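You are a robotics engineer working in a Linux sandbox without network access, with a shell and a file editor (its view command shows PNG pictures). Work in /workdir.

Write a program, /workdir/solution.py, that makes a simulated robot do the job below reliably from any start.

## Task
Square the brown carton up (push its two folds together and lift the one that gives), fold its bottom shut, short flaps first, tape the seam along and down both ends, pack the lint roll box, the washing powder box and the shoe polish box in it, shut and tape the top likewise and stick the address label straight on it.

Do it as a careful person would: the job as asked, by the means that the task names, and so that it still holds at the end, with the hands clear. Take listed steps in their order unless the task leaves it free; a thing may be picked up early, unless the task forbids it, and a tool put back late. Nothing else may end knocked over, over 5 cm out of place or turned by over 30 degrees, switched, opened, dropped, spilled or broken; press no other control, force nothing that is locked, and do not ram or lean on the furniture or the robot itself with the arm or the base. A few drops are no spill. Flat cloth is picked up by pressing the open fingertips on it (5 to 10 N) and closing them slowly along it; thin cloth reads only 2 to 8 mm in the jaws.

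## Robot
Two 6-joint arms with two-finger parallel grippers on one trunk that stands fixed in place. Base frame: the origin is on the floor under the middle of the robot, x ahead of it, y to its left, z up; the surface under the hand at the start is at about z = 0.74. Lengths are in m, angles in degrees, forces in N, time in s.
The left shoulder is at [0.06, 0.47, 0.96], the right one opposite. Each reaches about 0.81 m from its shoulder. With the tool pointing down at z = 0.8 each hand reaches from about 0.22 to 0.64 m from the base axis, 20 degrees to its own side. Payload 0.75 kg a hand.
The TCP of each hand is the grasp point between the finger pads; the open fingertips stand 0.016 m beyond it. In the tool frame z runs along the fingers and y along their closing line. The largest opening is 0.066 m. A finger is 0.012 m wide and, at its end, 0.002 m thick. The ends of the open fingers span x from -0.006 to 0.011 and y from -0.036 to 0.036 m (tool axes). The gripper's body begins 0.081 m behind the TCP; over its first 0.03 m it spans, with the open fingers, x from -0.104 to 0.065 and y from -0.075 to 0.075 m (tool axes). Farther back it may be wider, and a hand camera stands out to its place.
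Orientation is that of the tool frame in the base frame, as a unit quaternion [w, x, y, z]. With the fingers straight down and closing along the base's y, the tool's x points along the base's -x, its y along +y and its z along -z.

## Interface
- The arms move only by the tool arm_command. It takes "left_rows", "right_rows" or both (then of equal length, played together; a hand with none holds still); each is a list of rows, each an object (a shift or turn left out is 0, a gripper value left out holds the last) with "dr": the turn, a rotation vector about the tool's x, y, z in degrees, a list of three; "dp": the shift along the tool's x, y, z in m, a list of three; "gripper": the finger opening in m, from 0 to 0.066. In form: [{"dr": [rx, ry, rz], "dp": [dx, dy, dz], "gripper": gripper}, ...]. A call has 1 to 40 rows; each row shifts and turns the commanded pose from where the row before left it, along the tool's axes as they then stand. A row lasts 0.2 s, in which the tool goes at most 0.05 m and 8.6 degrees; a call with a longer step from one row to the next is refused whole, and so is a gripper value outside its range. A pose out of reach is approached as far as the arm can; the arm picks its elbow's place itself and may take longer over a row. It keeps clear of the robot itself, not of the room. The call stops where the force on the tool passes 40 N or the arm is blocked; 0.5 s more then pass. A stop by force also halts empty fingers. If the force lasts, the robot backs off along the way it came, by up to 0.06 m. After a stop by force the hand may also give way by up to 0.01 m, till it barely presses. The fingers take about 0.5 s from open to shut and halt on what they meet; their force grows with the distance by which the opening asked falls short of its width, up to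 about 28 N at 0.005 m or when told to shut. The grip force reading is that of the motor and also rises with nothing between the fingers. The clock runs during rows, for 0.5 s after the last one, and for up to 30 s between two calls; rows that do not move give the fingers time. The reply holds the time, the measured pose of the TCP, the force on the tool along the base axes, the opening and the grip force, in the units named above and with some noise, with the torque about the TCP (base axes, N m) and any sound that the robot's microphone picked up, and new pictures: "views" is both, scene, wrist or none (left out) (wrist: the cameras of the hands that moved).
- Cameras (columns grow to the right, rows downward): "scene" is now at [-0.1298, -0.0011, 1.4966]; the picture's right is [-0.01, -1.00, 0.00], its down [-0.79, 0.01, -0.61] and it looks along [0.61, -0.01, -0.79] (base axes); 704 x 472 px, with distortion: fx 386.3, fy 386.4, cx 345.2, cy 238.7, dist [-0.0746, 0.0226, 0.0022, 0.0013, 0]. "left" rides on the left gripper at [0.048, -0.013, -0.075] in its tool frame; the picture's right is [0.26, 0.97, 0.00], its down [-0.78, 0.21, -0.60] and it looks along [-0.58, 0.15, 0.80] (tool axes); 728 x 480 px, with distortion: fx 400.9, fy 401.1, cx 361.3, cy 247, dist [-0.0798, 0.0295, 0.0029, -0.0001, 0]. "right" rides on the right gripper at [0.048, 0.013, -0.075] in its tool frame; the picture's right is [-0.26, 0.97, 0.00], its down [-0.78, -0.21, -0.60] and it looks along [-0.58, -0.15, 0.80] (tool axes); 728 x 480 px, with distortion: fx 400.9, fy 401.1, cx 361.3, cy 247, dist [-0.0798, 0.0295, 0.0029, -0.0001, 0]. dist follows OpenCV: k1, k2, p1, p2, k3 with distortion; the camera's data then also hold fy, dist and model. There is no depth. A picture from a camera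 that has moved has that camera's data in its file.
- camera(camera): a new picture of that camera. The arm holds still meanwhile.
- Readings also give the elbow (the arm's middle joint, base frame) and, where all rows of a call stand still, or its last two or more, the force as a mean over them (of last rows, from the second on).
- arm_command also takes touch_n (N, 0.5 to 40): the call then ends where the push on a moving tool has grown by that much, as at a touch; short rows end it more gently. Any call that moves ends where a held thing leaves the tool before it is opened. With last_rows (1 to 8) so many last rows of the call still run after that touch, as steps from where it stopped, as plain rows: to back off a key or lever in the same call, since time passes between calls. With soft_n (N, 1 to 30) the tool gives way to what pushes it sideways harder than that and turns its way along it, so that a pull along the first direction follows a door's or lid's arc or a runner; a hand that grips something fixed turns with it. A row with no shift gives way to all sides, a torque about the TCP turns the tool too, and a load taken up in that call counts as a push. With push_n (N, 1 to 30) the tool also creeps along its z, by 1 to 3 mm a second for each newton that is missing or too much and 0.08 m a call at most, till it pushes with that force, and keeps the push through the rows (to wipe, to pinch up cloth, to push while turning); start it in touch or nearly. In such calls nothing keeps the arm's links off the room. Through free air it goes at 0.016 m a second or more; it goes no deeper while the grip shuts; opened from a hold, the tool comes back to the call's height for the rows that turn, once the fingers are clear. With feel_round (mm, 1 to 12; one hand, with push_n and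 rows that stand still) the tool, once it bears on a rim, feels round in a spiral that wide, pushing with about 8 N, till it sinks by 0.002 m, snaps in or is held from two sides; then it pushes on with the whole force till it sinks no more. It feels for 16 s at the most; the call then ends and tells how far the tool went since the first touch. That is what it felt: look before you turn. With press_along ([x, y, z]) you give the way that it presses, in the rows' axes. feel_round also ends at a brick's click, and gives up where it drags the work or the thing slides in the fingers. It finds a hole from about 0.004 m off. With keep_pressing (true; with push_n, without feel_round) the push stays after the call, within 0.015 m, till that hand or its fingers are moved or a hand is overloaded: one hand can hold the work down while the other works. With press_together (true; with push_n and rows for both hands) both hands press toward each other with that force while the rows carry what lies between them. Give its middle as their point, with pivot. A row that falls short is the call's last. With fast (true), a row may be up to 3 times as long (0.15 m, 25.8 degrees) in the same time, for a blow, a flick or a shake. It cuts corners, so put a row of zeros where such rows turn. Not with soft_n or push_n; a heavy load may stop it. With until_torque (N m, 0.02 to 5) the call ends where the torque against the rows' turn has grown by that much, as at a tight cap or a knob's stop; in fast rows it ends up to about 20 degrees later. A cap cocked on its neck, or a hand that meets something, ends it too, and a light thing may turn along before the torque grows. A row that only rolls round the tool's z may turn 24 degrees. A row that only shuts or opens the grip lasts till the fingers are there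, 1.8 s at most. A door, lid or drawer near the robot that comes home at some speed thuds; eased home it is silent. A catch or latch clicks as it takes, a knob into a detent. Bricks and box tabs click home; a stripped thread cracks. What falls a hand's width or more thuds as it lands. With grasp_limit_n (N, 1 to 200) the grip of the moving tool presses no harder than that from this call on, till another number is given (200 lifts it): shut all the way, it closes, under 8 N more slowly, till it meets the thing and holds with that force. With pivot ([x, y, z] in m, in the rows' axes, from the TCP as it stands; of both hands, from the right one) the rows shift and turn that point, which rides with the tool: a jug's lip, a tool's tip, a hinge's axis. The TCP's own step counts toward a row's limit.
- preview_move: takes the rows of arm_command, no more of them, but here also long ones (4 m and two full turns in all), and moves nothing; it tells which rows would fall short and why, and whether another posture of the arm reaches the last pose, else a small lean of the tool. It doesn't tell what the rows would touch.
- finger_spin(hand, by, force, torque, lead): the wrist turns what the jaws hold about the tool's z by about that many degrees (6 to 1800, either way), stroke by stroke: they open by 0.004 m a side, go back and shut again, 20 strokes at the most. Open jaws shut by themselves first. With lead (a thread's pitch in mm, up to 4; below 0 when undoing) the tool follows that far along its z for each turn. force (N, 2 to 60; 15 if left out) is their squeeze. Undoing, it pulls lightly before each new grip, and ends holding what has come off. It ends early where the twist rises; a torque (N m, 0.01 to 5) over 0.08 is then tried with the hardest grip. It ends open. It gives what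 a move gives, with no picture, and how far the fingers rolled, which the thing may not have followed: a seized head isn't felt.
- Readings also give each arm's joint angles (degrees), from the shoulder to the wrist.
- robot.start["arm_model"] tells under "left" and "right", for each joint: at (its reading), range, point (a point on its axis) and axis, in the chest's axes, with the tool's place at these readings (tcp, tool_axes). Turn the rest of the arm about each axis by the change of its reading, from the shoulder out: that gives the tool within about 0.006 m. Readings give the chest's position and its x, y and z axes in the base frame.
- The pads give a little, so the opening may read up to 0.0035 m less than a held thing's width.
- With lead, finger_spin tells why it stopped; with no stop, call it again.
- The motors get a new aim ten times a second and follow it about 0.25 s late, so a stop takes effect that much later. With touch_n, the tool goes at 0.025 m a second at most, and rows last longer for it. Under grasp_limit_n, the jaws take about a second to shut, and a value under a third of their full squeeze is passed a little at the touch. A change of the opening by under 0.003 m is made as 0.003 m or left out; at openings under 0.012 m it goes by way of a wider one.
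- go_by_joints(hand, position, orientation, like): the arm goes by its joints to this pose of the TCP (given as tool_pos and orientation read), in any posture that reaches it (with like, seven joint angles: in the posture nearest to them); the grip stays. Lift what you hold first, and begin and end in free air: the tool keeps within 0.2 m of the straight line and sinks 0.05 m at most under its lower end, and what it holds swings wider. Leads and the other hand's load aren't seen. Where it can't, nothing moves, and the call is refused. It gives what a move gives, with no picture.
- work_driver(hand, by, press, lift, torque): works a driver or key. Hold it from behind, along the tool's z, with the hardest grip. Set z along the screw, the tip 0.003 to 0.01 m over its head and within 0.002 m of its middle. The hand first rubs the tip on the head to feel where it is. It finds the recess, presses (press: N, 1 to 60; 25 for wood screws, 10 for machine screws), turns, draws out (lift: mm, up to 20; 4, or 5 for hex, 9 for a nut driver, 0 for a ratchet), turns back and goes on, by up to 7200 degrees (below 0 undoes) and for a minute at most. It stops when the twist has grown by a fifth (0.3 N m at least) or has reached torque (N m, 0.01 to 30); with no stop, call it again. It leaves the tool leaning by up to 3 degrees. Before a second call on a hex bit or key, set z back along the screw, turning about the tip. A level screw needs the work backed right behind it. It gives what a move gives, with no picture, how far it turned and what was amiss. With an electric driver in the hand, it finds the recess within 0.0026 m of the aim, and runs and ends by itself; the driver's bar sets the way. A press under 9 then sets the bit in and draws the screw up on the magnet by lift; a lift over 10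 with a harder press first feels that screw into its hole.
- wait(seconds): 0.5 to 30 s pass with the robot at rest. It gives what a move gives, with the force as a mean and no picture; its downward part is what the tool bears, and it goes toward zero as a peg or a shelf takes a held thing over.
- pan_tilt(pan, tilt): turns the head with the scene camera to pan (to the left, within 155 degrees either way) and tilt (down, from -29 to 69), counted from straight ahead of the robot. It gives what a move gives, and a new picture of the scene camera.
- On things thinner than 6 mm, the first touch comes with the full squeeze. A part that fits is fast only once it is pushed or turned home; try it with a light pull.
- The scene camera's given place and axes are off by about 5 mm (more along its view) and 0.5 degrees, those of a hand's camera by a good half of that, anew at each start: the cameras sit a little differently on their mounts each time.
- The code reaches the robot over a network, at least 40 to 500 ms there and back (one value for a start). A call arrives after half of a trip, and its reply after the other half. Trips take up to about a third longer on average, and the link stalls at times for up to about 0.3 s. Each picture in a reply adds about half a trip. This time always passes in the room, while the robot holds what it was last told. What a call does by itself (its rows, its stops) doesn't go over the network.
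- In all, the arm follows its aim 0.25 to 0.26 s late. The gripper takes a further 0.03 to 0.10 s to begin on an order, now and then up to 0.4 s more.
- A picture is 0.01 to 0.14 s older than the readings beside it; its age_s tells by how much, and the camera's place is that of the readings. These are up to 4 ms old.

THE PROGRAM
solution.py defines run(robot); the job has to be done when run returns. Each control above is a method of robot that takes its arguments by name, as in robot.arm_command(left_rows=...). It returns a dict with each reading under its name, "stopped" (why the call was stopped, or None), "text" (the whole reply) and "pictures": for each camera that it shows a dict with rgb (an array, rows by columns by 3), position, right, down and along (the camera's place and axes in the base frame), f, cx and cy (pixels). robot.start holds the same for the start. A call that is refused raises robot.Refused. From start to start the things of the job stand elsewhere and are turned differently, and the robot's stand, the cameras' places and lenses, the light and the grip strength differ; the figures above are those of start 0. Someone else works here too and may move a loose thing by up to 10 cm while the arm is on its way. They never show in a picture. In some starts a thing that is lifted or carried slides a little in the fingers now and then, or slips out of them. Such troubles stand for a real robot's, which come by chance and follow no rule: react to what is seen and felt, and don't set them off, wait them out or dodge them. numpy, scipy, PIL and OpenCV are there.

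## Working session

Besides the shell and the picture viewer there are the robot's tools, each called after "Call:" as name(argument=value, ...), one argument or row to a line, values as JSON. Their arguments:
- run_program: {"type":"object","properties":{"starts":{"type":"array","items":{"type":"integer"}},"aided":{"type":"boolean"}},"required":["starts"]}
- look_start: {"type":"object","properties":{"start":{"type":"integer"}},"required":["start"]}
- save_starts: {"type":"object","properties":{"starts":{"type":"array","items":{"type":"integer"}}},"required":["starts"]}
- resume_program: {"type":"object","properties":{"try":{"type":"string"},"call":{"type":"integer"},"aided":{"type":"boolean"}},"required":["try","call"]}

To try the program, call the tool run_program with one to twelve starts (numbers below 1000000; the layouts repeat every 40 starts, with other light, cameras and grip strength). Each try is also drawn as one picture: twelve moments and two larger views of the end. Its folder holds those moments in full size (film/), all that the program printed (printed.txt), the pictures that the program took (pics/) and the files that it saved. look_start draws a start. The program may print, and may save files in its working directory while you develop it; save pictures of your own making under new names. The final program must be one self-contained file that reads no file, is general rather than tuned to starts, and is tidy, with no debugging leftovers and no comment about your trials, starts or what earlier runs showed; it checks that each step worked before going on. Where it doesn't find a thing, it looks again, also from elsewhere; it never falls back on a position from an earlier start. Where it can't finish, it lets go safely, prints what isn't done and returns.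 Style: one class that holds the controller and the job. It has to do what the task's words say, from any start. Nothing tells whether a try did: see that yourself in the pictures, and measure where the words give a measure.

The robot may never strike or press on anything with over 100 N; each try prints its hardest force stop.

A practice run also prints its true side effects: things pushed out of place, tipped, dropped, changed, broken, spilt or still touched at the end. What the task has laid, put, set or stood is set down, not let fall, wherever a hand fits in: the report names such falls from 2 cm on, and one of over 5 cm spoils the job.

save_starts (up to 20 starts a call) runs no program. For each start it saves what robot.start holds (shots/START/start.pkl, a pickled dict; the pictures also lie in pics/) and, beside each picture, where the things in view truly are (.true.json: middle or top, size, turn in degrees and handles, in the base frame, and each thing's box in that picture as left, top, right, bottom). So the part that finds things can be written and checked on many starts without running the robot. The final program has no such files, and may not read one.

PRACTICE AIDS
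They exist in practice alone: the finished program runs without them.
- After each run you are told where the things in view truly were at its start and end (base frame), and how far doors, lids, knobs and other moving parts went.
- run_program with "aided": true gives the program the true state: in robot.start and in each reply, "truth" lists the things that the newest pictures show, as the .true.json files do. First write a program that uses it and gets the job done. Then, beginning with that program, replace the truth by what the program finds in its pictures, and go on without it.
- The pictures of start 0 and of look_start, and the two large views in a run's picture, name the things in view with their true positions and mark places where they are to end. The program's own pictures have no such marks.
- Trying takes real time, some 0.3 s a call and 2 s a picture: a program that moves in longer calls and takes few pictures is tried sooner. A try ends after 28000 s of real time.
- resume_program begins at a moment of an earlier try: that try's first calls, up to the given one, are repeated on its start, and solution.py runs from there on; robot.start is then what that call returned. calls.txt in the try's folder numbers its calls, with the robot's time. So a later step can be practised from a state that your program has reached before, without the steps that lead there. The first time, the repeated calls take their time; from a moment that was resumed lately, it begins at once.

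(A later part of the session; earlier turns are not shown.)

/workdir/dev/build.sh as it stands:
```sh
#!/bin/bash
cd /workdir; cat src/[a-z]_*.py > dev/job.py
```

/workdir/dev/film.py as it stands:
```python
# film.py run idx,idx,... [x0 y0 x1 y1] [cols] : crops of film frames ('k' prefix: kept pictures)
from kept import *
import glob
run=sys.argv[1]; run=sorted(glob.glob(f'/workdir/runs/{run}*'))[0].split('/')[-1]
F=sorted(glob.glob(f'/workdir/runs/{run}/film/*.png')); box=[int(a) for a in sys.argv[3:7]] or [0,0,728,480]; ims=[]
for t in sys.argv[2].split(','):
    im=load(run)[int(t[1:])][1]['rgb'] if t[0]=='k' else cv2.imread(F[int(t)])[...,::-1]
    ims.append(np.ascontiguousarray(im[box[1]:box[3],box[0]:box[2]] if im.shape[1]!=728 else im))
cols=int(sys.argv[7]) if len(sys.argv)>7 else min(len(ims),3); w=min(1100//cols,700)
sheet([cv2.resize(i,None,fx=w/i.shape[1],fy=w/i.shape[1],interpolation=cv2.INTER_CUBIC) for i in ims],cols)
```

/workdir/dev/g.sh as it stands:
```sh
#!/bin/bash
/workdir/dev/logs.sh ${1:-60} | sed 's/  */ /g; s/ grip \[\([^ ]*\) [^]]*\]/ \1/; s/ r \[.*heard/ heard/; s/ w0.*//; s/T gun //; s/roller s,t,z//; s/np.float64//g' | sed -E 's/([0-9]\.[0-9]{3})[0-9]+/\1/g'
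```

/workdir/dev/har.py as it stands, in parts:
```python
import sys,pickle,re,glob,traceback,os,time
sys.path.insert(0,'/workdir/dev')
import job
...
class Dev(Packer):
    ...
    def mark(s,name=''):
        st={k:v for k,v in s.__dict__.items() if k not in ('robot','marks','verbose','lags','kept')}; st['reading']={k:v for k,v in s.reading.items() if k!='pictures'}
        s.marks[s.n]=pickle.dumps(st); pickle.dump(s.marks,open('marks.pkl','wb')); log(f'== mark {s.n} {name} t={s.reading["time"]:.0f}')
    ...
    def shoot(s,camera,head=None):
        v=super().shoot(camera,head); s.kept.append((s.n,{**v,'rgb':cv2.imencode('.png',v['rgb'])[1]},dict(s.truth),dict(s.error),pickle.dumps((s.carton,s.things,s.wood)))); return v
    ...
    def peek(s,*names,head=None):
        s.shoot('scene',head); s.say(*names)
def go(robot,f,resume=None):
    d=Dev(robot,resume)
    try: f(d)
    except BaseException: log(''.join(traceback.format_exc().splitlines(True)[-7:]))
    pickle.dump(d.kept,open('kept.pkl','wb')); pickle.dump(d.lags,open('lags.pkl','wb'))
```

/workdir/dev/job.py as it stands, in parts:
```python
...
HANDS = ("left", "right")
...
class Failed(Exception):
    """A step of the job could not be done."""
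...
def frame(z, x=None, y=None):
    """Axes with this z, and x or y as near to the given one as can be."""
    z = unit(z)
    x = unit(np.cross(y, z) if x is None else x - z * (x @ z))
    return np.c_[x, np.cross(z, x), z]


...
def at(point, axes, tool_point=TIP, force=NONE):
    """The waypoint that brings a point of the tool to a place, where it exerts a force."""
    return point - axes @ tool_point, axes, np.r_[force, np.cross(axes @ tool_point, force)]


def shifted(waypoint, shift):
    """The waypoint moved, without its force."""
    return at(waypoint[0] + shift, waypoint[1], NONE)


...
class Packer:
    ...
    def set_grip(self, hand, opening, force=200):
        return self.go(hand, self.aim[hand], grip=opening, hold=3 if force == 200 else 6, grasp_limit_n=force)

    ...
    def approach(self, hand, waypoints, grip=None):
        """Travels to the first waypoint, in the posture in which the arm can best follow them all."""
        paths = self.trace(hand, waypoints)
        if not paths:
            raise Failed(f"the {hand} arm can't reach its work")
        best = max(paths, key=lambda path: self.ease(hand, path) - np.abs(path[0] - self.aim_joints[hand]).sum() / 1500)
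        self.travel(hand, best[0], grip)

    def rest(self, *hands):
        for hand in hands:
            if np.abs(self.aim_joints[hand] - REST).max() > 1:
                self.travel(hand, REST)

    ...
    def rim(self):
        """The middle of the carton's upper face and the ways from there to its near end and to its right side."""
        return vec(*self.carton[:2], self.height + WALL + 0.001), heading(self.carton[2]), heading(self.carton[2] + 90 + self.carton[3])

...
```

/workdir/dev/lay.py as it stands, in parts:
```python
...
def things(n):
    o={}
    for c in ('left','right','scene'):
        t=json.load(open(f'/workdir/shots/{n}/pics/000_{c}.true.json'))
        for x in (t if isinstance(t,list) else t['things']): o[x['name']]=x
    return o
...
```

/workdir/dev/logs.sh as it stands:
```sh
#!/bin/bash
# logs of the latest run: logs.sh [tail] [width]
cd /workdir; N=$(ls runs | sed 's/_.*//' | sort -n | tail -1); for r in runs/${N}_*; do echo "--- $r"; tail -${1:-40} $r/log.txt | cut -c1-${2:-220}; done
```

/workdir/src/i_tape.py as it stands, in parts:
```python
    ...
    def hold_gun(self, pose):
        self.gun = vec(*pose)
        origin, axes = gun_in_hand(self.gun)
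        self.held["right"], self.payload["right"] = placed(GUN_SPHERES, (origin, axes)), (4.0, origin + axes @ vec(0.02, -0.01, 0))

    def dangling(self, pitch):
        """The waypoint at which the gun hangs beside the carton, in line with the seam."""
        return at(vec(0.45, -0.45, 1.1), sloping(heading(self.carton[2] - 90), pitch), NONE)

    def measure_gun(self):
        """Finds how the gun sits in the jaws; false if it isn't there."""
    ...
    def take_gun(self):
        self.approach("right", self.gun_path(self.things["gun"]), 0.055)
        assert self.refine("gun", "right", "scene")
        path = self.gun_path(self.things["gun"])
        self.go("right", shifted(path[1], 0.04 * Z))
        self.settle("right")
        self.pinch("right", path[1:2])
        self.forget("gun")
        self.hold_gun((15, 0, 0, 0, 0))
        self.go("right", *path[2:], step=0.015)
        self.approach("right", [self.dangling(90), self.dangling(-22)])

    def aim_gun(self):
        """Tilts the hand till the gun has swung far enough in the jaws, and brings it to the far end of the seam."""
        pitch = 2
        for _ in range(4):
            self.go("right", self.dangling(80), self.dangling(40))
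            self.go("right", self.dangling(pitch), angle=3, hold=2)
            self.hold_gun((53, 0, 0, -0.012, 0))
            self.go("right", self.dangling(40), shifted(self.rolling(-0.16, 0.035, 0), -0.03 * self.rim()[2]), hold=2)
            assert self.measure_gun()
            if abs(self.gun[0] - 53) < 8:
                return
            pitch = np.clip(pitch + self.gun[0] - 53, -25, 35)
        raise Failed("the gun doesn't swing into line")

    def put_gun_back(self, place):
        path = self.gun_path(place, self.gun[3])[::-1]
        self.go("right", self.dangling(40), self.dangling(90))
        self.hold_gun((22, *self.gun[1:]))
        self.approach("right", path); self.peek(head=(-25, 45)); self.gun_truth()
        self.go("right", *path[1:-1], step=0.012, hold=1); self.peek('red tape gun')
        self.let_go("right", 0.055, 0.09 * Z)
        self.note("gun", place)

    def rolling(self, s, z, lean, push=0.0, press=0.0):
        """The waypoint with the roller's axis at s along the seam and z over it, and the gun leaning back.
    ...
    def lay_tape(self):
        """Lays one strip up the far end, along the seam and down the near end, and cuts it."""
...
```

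```bash
cd /workdir && python - <<'E'
s=open('src/i_tape.py').read()
a=s.index("        pitch = 2\n"); b=s.index("        raise Failed(\"the gun doesn't swing")
s=s[:a]+'''        pitch = 54
        for _ in range(3):
            self.go("right", self.dangling(55))
            self.set_grip("right", 0, 16)
            for tilt in (-12, pitch, 40):
                self.go("right", self.dangling(tilt), angle=3, hold=2)
            self.set_grip("right", 0)
            self.hold_gun((53, 0, 0, -0.014, 0))
            self.go("right", shifted(self.rolling(-0.16, 0.035, 0), -0.03 * self.rim()[2]), hold=2)
            assert self.measure_gun()
            if abs(self.gun[0] - 53) < 7:
                return
            pitch += np.clip(self.gun[0] - 53, -12, 12)
'''+s[b:]
s=s.replace("self.dangling(-22)]","self.dangling(-12)]").replace("Tilts the hand till the gun has swung far enough in the jaws, and brings it to the far end of the seam.","Lets the gun swing in the eased jaws to where the arm can lead it along the whole seam, and brings it to the far end.")
open('src/i_tape.py','w').write(s)
E
dev/build.sh; cat > solution.py <<'E'
import sys; sys.path.insert(0,'/workdir/dev')
from har import *
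def f(d):
    home=d.things['gun'].copy(); d.aim_gun(); d.mark('ready'); d.lay_tape(); d.mark('laid'); d.put_gun_back(home); d.rest('left')
    m,a,r=d.rim(); d.approach('right',[at(m-.22*a+.05*Z,frame(-Z+.3*a,x=-a))]); d.shoot('right'); d.rest(*HANDS); d.peek('red tape gun',head=(0,55)); d.mark('back')
def run(robot): go(robot,f,('109_start0',264))
E
```

```text
(no output)
```

Call:
resume_program(
  try="109_start0",
  call=264,
  aided=true,
)

```text
start 0: the program ran to its end; ended at 579 s after 81 calls; force stops 0; side effects: none; picture: runs/110_start0/film.png
truly, at the start (base frame, m): brown carton middle [0.405, 0.005, 0.742], turned -90.0 degrees; lint roll box middle [0.595, 0.079, 0.763], turned 138.0 degrees; brown carton inside top [0.36, 0.005, 0.818], turned -90.0 degrees; washing powder box middle [0.629, -0.098, 0.76], turned 10.0 degrees; shoe polish box middle [0.6, -0.205, 0.758], turned -177.0 degrees; address label middle [0.55, 0.22, 0.815], turned -90.0 degrees; brown carton back bottom flap middle [0.316, -0.145, 0.751], turned to 0.0 degrees (shut 90.0, open 0.0); brown carton back wall middle [0.405, -0.145, 0.751], turned to 178.0 degrees (shut 90.0, open 0.0); brown carton left bottom flap middle [0.32, 0.04, 0.748], turned to 0.0 degrees (shut 90.0, open 0.0); brown carton front bottom flap middle [0.316, 0.005, 0.742], turned to 0.0 degrees (shut 90.0, open 0.0); brown carton back top flap middle [0.494, -0.145, 0.751], turned to 0.0 degrees (shut 90.0, open 0.0); brown carton left wall middle [0.405, 0.04, 0.748], turned to 2.0 degrees (shut 90.0, open 0.0); brown carton left top flap middle [0.49, 0.04, 0.748], turned to 0.0 degrees (shut 90.0, open 0.0); brown carton front top flap middle [0.494, 0.005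, 0.742], turned to 0.0 degrees (shut 90.0, open 0.0); label feeder middle [0.576, 0.22, 0.777], turned -90.0 degrees; red tape gun middle [0.444, -0.403, 0.769], turned 5.0 degrees
truly, at the end (base frame, m): brown carton middle [0.294, -0.169, 0.866], turned -42.0 degrees; lint roll box middle [0.595, 0.079, 0.763], turned 138.0 degrees; brown carton inside top [0.345, -0.112, 0.911], turned -42.0 degrees; washing powder box middle [0.629, -0.098, 0.76], turned 10.0 degrees; shoe polish box middle [0.6, -0.205, 0.758], turned -177.0 degrees; address label middle [0.55, 0.22, 0.815], turned -90.0 degrees; red tape gun middle [0.443, -0.414, 0.769], turned 2.0 degrees; twin castor middle [0.555, 0.482, 0.784], turned -90.0 degrees; twin castor middle [0.555, 0.558, 0.784], turned -90.0 degrees; twin castor middle [0.635, 0.482, 0.784], turned -90.0 degrees; twin castor middle [0.635, 0.558, 0.784], turned -90.0 degrees; castor block middle [0.595, 0.53, 0.753], turned -90.0 degrees; brown carton front bottom flap middle [0.32, -0.14, 0.917], turned to 90.2 degrees (shut 90.0, open 0.0)
truly, parts that move: brown carton back bottom flap turns from 90 (shut) to 0 (open) degrees: 0 at the start, 0 to 90.3 on the way, 90.3 at the end; brown carton back wall turns from 90 (shut) to 0 (open) degrees: 178 at the start, 90.4 to 178 on the way, 90.4 at the end; brown carton left bottom flap turns from 90 (shut) to 0 (open) degrees: 0 at the start, 0 to 90 on the way, 90 at the end; brown carton front bottom flap turns from 90 (shut) to 0 (open) degrees: 0 at the start, 0 to 90.3 on the way, 90.2 at the end; brown carton back top flap turns from 90 (shut) to 0 (open) degrees: 0 at the start, 0 to 0 on the way, 0 at the end; brown carton left wall turns from 90 (shut) to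 0 (open) degrees: 2 at the start, 2 to 89.6 on the way, 89.6 at the end; brown carton left top flap turns from 90 (shut) to 0 (open) degrees: 0 at the start, 0 to 0 on the way, 0 at the end; brown carton front top flap turns from 90 (shut) to 0 (open) degrees: 0 at the start, 0 to 3.8 on the way, 1 at the end
```

```bash
cd /workdir && dev/g.sh 70 | sed 's/ C .*//'; python dev/film.py 110 k-2,k-1 200 100 620 400 2
```

```text
--- runs/110_start0
stayed [ 0.394 -0.154 136.991 1.519 92.781 95.871 95.985 91.172] 0.268
#274 T KB=90 carton:[0.34, -0.213, 0.866] y-43 t90 fB=90 fT=4 lB=90 lw=90 rB=98
(-0.16, 0.03, 15)
#276 sw 56.9 play 0.1 -0.011  [-0.168 -0.008 0.032] lean 14
gun [57.776 -1.087 0.531 -0.014 0.001] 0.370
#278 sw 57.3 play -0.3 -0.011  [-0.169 -0.007 0.032] lean 14
(-0.16, -0.052, 18)
#280 sw 56.9 play -0.0 -0.011  [-0.162 -0.007 -0.047] lean 19
#285 heard: rip, rip
(-0.126, -0.016, 18, 4.8)
#286 sw 56.4 play -6.4 -0.012  [-0.125 -0.007 -0.013] lean 20
(-0.126, -0.008, 18, 3.8)
#288 sw 56.4 play -6.3 -0.012  [-0.125 -0.009 -0.004] lean 20
(-0.126, 0.006, 18, 3.2)
#290 sw 56.7 play -2.3 -0.012  [-0.102 -0.011 0.019] lean 24
lead 0.019 0.007
#291 heard: rip
(-0.094, 0.011, 18, 0.5, 8)
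#292 sw 56.1 play -1.2 -0.013  [-0.119 -0.005 0.005] lean 15
gun [57.471 -2.347 0.787 -0.016 0.001] 0.414
#294 sw 56.1 play -1.2 -0.013  [-0.119 -0.005 0.005] lean 15
(-0.035, 0.011, 18, 0.5, 8.5)
#296 sw 56.9 play -6.8 -0.013  [-0.119 -0. 0.005] lean 5
lead -0.061 -0.005
== mark 296 half t=489
gun [57.107 -6.693 1.529 -0.014 -0.002] 0.447
#298 sw 56.9 play -6.8 -0.013  [-0.119 -0. 0.005] lean 5
#305 heard: rip, rip, rip
#306 heard: rip
(0.105, 0.011, -45, 0.5, 6.5)
#307 sw 59.3 play -0.5 -0.018  [ 0.05 -0.004 0.011] lean -40
== mark 307 edge t=513
#308 heard: rip
((0.118), 0.011, -46, 0, 6)
#309 sw 59.7 play -0.5 -0.018  [ 0.06 -0.002 0.01 ] lean -42
lead -0.000 0.006
((0.126), 0.011, -46, 0, 6)
#311 sw 59.4 play -1.0 -0.019  [ 0.068 -0.003 0.01 ] lean -42
lead 0.001 0.006
#312 heard: rip
((0.134), 0.011, -46, 0, 6)
#313 sw 59.8 play -0.8 -0.018  [ 0.077 -0.002 0.01 ] lean -42
lead 0.000 0.006
((0.142), 0.011, -46, 0, 6)
#315 sw 59.9 play -0.8 -0.018  [ 0.085 -0.002 0.01 ] lean -42
lead 0.000 0.006
((0.15), 0.011, -46, 0, 6)
#317 sw 59.8 play -0.9 -0.018  [ 0.092 -0.002 0.011] lean -42
lead 0.001 0.005
#318 heard: rip, rip
((0.164), -0.024, -56)
#319 sw 60.2 play -3.6 -0.018  [ 0.089 -0.006 0.01 ] lean -59
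#320 heard: rip
(0.126, -0.018, -56, -4.8)
#321 sw 60.2 play -0.4 -0.02  [0.026 0. 0.01 ] lean -61
lead -0.023 0.022
#322 heard: rip
(0.126, -0.055, -56, -4.8)
#323 sw 60.2 play -4.0 -0.019  [ 0.011 -0.004 0.011] lean -70
lead -0.031 0.050
#324 heard: rip
(0.176, -0.052, -32)
#325 sw 64.2 play -13.1 -0.018  [0.048 0.002 0.011] lean -48
#326 heard: snap
== mark 327 laid t=540
#331 T KB=90 carton:[0.294, -0.169, 0.866] y-42 t90 fB=90 lB=90 lw=90 rB=98
#331 sw 17.1 play -0.2 -0.025  [-0.354 0.13 -0.052] lean -19
#333 T KB=90 carton:[0.294, -0.169, 0.866] y-42 t90 fB=90 gun:[0.443, -0.409, 0.771] y2 t5 lB=90 lw=90 rB=98
#345 T KB=90 carton:[0.294, -0.169, 0.866] y-42 t90 fB=90 gun:[0.443, -0.414, 0.769] y2 t0 lB=90 lw=90 rB=98
== mark 345 back t=579
```

View /workdir/tmp/m.png

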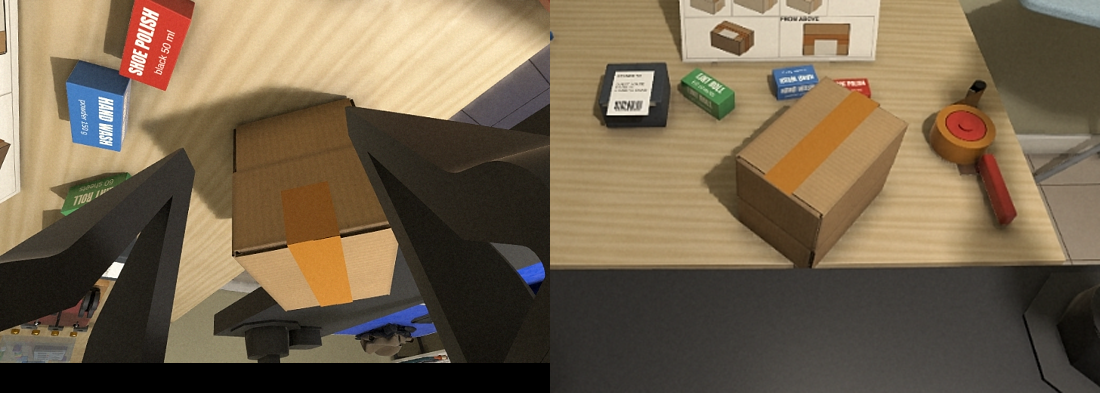

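```bash
cd /workdir && ls && wc -l src/* dev/* && cat src/a_head.py src/c_things.py
```

```text
dev
pics
runs
shots
solution.py
src
start0
tmp
    347 src/a_head.py
    178 src/b_see.py
    106 src/c_things.py
    295 src/d_ctrl.py
     82 src/e_look.py
    138 src/f_boxes.py
    156 src/g_square.py
    216 src/h_flaps.py
    148 src/i_tape.py
      0 dev/__pycache__
     65 dev/ba.py
     19 dev/base0.py
      2 dev/build.sh
     18 dev/cam.py
     29 dev/err.py
     10 dev/film.py
     24 dev/fit.py
     10 dev/fric.py
      2 dev/g.sh
     67 dev/har.py
     18 dev/hgrid.py
   1666 dev/job.py
     33 dev/kept.py
     52 dev/kin.py
      7 dev/lags.py
     23 dev/lay.py
     26 dev/lay2.py
    210 dev/lib.py
      3 dev/logs.sh
     17 dev/mont.py
     28 dev/off.py
     26 dev/pick.py
     23 dev/plan40.py
      4 dev/show.sh
      2 dev/show2.sh
      2 dev/t.sh
     25 dev/t40.py
     17 dev/topview.py
   4094 totalwc: dev/__pycache__: Is a directory
```

```bash
cd /workdir && cat src/d_ctrl.py
```

```text
class Packer:
    """The controller of the two arms, and the job."""

    def __init__(self, robot):
        self.robot, self.reading, self.heard = robot, robot.start, []
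        self.error = {camera: np.zeros(12) for camera in HANDS + ("scene",)}
        self.opening = {hand: OPEN for hand in HANDS}
        self.held = {hand: np.zeros((0, 4)) for hand in HANDS}
        self.payload = {hand: (0.0, NONE) for hand in HANDS}
        self.aim, self.aim_joints, self.sent, self.trim, self.drag = {}, {}, {}, {}, {}
        self.obstacles = {"platform": block((-0.117, 0, 0.79), 0, (0.6, 1.3, 0.086)),
                          "leaflets": block((0.96, 0, 0.85), 0, (0.4, 2, 0.3)),
                          "other work": block((0.6, 0.7, 0.78), 0, (0.56, 0.6, 0.1)),
                          "head": block((-0.25, 0, 1.3), 0, (0.3, 0.16, 0.9))}
        self.wood, self.things, self.carton = {}, {}, None
        for hand in HANDS:
            self.adopt(hand)

    # Readings

    def call(self, control, **arguments):
        reply = getattr(self.robot, control)(**arguments)
        if "left_tool_pos" in reply:
            self.reading = reply
        self.heard += [line for line in reply["text"].split("\n") if line.startswith("heard")]
        return reply

    def read_pose(self, hand):
        w, x, y, z = self.reading[hand + "_orientation"]
        return np.array(self.reading[hand + "_tool_pos"]), Rotation.from_quat([x, y, z, w]).as_matrix()

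    def joints(self, hand):
        """The true joint angles; the finer reading of the tool's pose sharpens them."""
        q = np.delete(self.reading[hand + "_joint angles"], 2)
        (place, axes), model = self.read_pose(hand), forward(hand, q)
        q = q + self.joint_change(hand, q, place - model[0], to_vector(axes @ model[1].T))
        return q + self.error[hand][:6]

    def joint_change(self, hand, q, shift, twist):
        scale = vec(1, 1, 1, 0.2, 0.2, 0.2)
        slopes = jacobian(hand, q) * scale[:, None]
        return np.linalg.solve(slopes.T @ slopes + 4e-4 * np.eye(6), slopes.T @ (np.r_[np.degrees(shift), twist] * scale))

    def pose(self, hand):
        return at(*forward(hand, self.joints(hand))[:2], NONE)

    def point(self, hand, tool_point=TIP):
        place, axes, _ = self.pose(hand)
        return place + axes @ tool_point

    def width(self, hand):
        return self.reading[hand + "_width"]

    def adopt(self, hand):
        """Takes the hand's present pose as its aim, as the robot does after a stop."""
        self.aim_joints[hand], self.aim[hand], self.sent[hand] = self.joints(hand), self.pose(hand), self.read_pose(hand)
        self.trim[hand], self.drag[hand] = np.zeros(6), np.zeros(6)

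    def shoot(self, camera, head=None):
        """A picture with its camera's pose as read; head is the pan and tilt for the scene camera."""
        if head is None or np.abs(np.subtract(self.reading["head pan, tilt"], head)).max() < 1:
            picture = self.call("camera", camera=camera)["pictures"][camera]
        else:
            picture = self.call("pan_tilt", pan=float(head[0]), tilt=float(head[1]))["pictures"][camera]
        shot = {key: picture[key] for key in ("f", "fy", "cx", "cy", "dist")}
        shot.update(camera=camera, rgb=np.ascontiguousarray(picture["rgb"], np.uint8), place=np.array(picture["position"]),
                    axes=frame(np.array(picture["along"]), x=np.array(picture["right"])),
                    arms=[self.spheres(hand, self.joints(hand)) for hand in HANDS])
        if camera in HANDS:
            shot["q"] = self.joints(camera) - self.error[camera][:6]
        return shot

    # Room for the arms

    def spheres(self, hand, q, opening=None):
        """The hand, what it holds, the forearm and the upper arm (last twelve rows)."""
        tcp, axes, elbow, wrist = forward(hand, q)
        tool = np.r_[hand_spheres(self.opening[hand] if opening is None else opening), self.held[hand]]
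        return np.r_[placed(tool, (tcp, axes)), rod(wrist, elbow, 0.042, 7), rod(elbow, shoulder(hand), 0.045, 5)]

    def room(self, hand, path, opening=None, ignore=(), extra=(), fingers=True, partner=True):
        """The least distance from anything at each posture of a path."""
        boxes = [box for name, box in self.obstacles.items() if not name.startswith(tuple(ignore))] + list(extra)
        others = rod(shoulder(hand), shoulder(hand) - 0.12 * Z, 0.08, 3)
        if partner:
            others = np.r_[others, self.spheres(OTHER[hand], self.aim_joints[OTHER[hand]])]
        gaps = []
        for q in path:
            body = self.spheres(hand, q, opening)[0 if fingers else 10:]
            gap = min(gap_between(body[:-8], others), gap_between(body[:-13], body[-4:]),
                      (body[:, 2] - body[:, 3]).min() - TABLE, *(gap_to(body[:-2], box) for box in boxes))
            gaps.append(min(gap, gap_between(body, others[3:])) if partner else gap)
        return np.array(gaps)

    def trace(self, hand, waypoints, start=None):
        """Joint paths along waypoints that keep within the joints' ranges, for each bend of the wrist."""
        dense = [waypoints[0]]
        for a, b in zip(waypoints, waypoints[1:]):
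            count = steps(a, b, 0.03, 12)
            dense += [between(a, b, (i + 1) / count) for i in range(count)]
        paths = []
        for q in inverse(hand, dense[0]) if start is None else [start]:
            path = []
            for waypoint in dense:
                last, q = q, nearest(hand, waypoint, q)
                if q is None or margin(q - self.error[hand][:6]) < 2 or np.abs(q - last).max() > 50:
                    break
                path.append(q)
            else:
                paths.append(np.array(path))
        return paths

    def ease(self, hand, path):
        """How well a joint path keeps from the joints' ends, a straight wrist and a stretched elbow; 1 at best."""
        return min(1, min(map(margin, path)) / 15, np.abs(path[:, 4]).min() / 25, (path[:, 2].min() - 20) / 25)

    def workable(self, hand, waypoints, least=0.004, **options):
        return any(self.ease(hand, path) > 0.15 and self.room(hand, path, partner=False, **options).min() > least
                   for path in self.trace(hand, waypoints))

    def easiest(self, hand, choices, enough=0.6):
        """The first list of waypoints that the arm follows with enough ease, or else the one with the most."""
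        return max(choices, key=lambda waypoints: min(enough, max((self.ease(hand, path) for path in self.trace(hand, waypoints)), default=-9)))

    def route(self, hand, goal):
        """Postures that lead through free air to the goal."""
        start, random = self.aim_joints[hand], np.random.default_rng(0)
        ends = self.room(hand, [start, goal]) - 0.004

        def free(a, b):
            path = np.linspace(a, b, int(np.abs(b - a).max() / 4) + 2)
            need = np.minimum(ends[0] + 0.001 * np.abs(path - start).max(1), ends[1] + 0.001 * np.abs(path - goal).max(1))
            return all(self.room(hand, [path[i]])[0] >= min(need[i], 0.03) for i in random.permutation(len(path)))

        if free(start, goal):
            return [goal]
        trees = [[start]], [[goal]]
        for attempt in range(3000):
            near, far = trees[attempt % 2], trees[1 - attempt % 2]
            branch = near[random.integers(len(near)) if attempt > 150 else 0]
            via = branch[-1] + random.random() * (far[0][0] - branch[-1]) * (attempt % 3 > 0)
            via = via + random.normal(size=6) * vec(15, 15, 15, 25, 20, 25) * min(2, 0.4 + attempt / 100)
            if margin(via) < 8 or via[2] < 20 or not free(branch[-1], via):
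                continue
            near.append(branch + [via])
            for other in sorted(far, key=lambda b: np.abs(b[-1] - via).sum())[:2] + far[:1]:
                if free(via, other[-1]):
                    way = near[-1] + other[::-1]
                    return (way[::-1] if attempt % 2 else way)[1:]
        raise Failed(f"the {hand} arm finds no free way")

    # Motion

    def command(self, hand, q, load):
        """The pose to ask for, so that the soft joints come to q and the tool exerts the load."""
        self.drag[hand] = np.clip(self.drag[hand] + (q - self.aim_joints[hand]) / 0.5, -1, 1)
        self.aim_joints[hand] = q
        weight, centre = self.payload[hand]
        load = load + np.r_[weight * Z, np.cross(forward(hand, q)[1] @ centre, weight * Z)]
        ask = (q - self.error[hand][:6] + SAG * own_weight(hand, q) + FRICTION * self.drag[hand] + self.trim[hand]
               + jacobian(hand, q).T @ load / STIFFNESS)
        return forward(hand, np.clip(ask, LIMITS[:, 0] + 0.3, LIMITS[:, 1] - 0.3))[:2]

    def play(self, poses, grip, **options):
        """Sends the hands through lists of commanded poses; false if the robot stopped short."""
        rows = {hand: [] for hand in poses}
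        for goals in zip(*poses.values()):
            legs = {hand: (at(*self.sent[hand], NONE), at(*goal, NONE)) for hand, goal in zip(poses, goals)}
            count = max(steps(a, b, 0.048, 8.3) for a, b in legs.values())
            for (hand, (a, b)), i in itertools.product(legs.items(), range(count)):
                (place, axes), self.sent[hand] = self.sent[hand], between(a, b, (i + 1) / count)[:2]
                rows[hand].append({"dp": (axes.T @ (self.sent[hand][0] - place)).tolist(),
                                   "dr": to_vector(axes.T @ self.sent[hand][1]).tolist(),
                                   **({"gripper": float(grip[hand])} if hand in grip else {})})
        self.opening.update(grip)
        for first in range(0, len(rows[next(iter(rows))]), 40):
            reply = self.call("arm_command", **{hand + "_rows": rows[hand][first:first + 40] for hand in rows}, **options)
            if reply["stopped"] or "out of reach" in reply["text"]:
                for hand in rows:
                    self.adopt(hand)
                return False
        return True

    def move(self, paths, step=0.02, angle=6, grip=None, hold=0, **options):
        """Moves the hands together along equally long lists of waypoints, by so much a row."""
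        aims = {hand: [(self.aim[hand], self.aim_joints[hand])] for hand in paths}
        for goals in zip(*paths.values()):
            legs = {hand: (aims[hand][-1][0], goal) for hand, goal in zip(paths, goals)}
            count = max(max(steps(a, b, step, angle), int(np.linalg.norm(b[2][:3] - a[2][:3]) / 3)) for a, b in legs.values())
            for (hand, (a, b)), i in itertools.product(legs.items(), range(count)):
                waypoint = between(a, b, (i + 1) / count)
                q = nearest(hand, waypoint, aims[hand][-1][1])
                if q is None or margin(q - self.error[hand][:6]) < -1:
                    raise Failed(f"the {hand} arm can't follow its path")
                aims[hand].append((waypoint, q))
        poses = {}
        for hand, path in aims.items():
            poses[hand] = [self.command(hand, q, waypoint[2]) for waypoint, q in path[1:]]
            poses[hand] += poses[hand][-1:] * hold
            self.aim[hand] = path[-1][0]
        return self.play(poses, grip or {}, **options)

    def go(self, hand, *waypoints, grip=None, **options):
        return self.move({hand: waypoints}, grip=None if grip is None else {hand: grip}, **options)

    def shift(self, hand, by, **options):
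        return self.go(hand, shifted(self.aim[hand], by), **options)

    def set_grip(self, hand, opening, force=200):
        return self.go(hand, self.aim[hand], grip=opening, hold=3 if force == 200 else 6, grasp_limit_n=force)

    def settle(self, *hands, within=0.002, but=(), rounds=4):
        """Trims the command till the fingertips are at their aim, except along the given directions."""
        for _ in range(rounds):
            astray = {}
            for hand in hands:
                place, axes, _ = self.pose(hand)
                miss, twist = self.aim[hand][0] - place, to_vector(self.aim[hand][1] @ axes.T)
                for direction in but:
                    miss, twist = miss - direction * (direction @ miss), NONE
                if np.linalg.norm(miss) > within or np.linalg.norm(twist) > 600 * within:
                    self.trim[hand] = np.clip(self.trim[hand] + 0.8 * self.joint_change(
                        hand, self.aim_joints[hand], miss, twist), -4, 4)
                    astray[hand] = [self.aim[hand]]
            if not astray or not self.move(astray, hold=1):
                return

    def jump(self, hand, q):
        """Goes to a posture nearby by the joints, which also ties the rows' commanded pose down anew."""
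        self.trim[hand] = np.zeros(6)
        place, axes = self.sent[hand] = self.command(hand, q, np.zeros(6))
        self.aim[hand] = at(*forward(hand, q)[:2], NONE)
        x, y, z, w = Rotation.from_matrix(axes).as_quat().tolist()
        try:
            stopped = self.call("go_by_joints", hand=hand, position=place.tolist(), orientation=[w, x, y, z],
                                like=np.insert(q - self.error[hand][:6], 2, 0).tolist())["stopped"]
        except self.robot.Refused:
            stopped = True
        if stopped:
            self.adopt(hand)
        return not stopped

    def travel(self, hand, goal, grip=None):
        """Takes the arm through free air to a posture."""
        if grip is not None and grip != self.opening[hand]:
            self.set_grip(hand, grip)
        for _ in range(3):
            for via in self.route(hand, goal):
                start = self.aim_joints[hand]
                path = np.linspace(start, via, int(np.abs(via - start).max() / 6) + 2)[1:]
                if np.abs(np.r_[start[4], path[:, 4]]).min() < 15:
                    arrived = all(self.jump(hand, q) for q in path[::-1][::10][::-1])
                else:
                    arrived = self.play({hand: [self.command(hand, q, np.zeros(6)) for q in path]}, {})
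                if not arrived:
                    break
            else:
                if self.jump(hand, goal) and np.abs(self.joints(hand) - goal).max() < 12:
                    return
            self.adopt(hand)
        raise Failed(f"the {hand} arm is held up on its way")

    def approach(self, hand, waypoints, grip=None):
        """Travels to the first waypoint, in the posture in which the arm can best follow them all."""
        paths = self.trace(hand, waypoints)
        if not paths:
            raise Failed(f"the {hand} arm can't reach its work")
        best = max(paths, key=lambda path: self.ease(hand, path) - np.abs(path[0] - self.aim_joints[hand]).sum() / 1500)
        self.travel(hand, best[0], grip)

    def rest(self, *hands):
        for hand in hands:
            if np.abs(self.aim_joints[hand] - REST).max() > 1:
                self.travel(hand, REST)

    def calibrate(self):
        """Finds the offsets of the joints and camera mounts from pictures taken in many postures."""
        self.obstacles["unseen"] = block((0.5, 0, 0.78), 0, (0.7, 1.4, 0.1))
        self.rest(*HANDS)
        shots = [self.shoot("scene", head) for head in ((15, 50), (-15, 50), (0, 55))]
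        for hand in HANDS:
            for q in SURVEY:
                self.travel(hand, q)
                shots.append(self.shoot(hand))
            self.rest(hand)
        self.error, counts = adjust_bundle(shots)
        if counts[:2].min() < 100 or counts[2] < 20:
            raise Failed("the cameras could not be calibrated")
        for hand in HANDS:
            self.aim_joints[hand] = self.aim_joints[hand] + self.error[hand][:6]
            self.aim[hand] = at(*forward(hand, self.aim_joints[hand])[:2], NONE)
        for camera, error in self.error.items():
            self.wood[camera] = wood_colour([corrected(shot, error) for shot in shots if shot["camera"] == camera])
```

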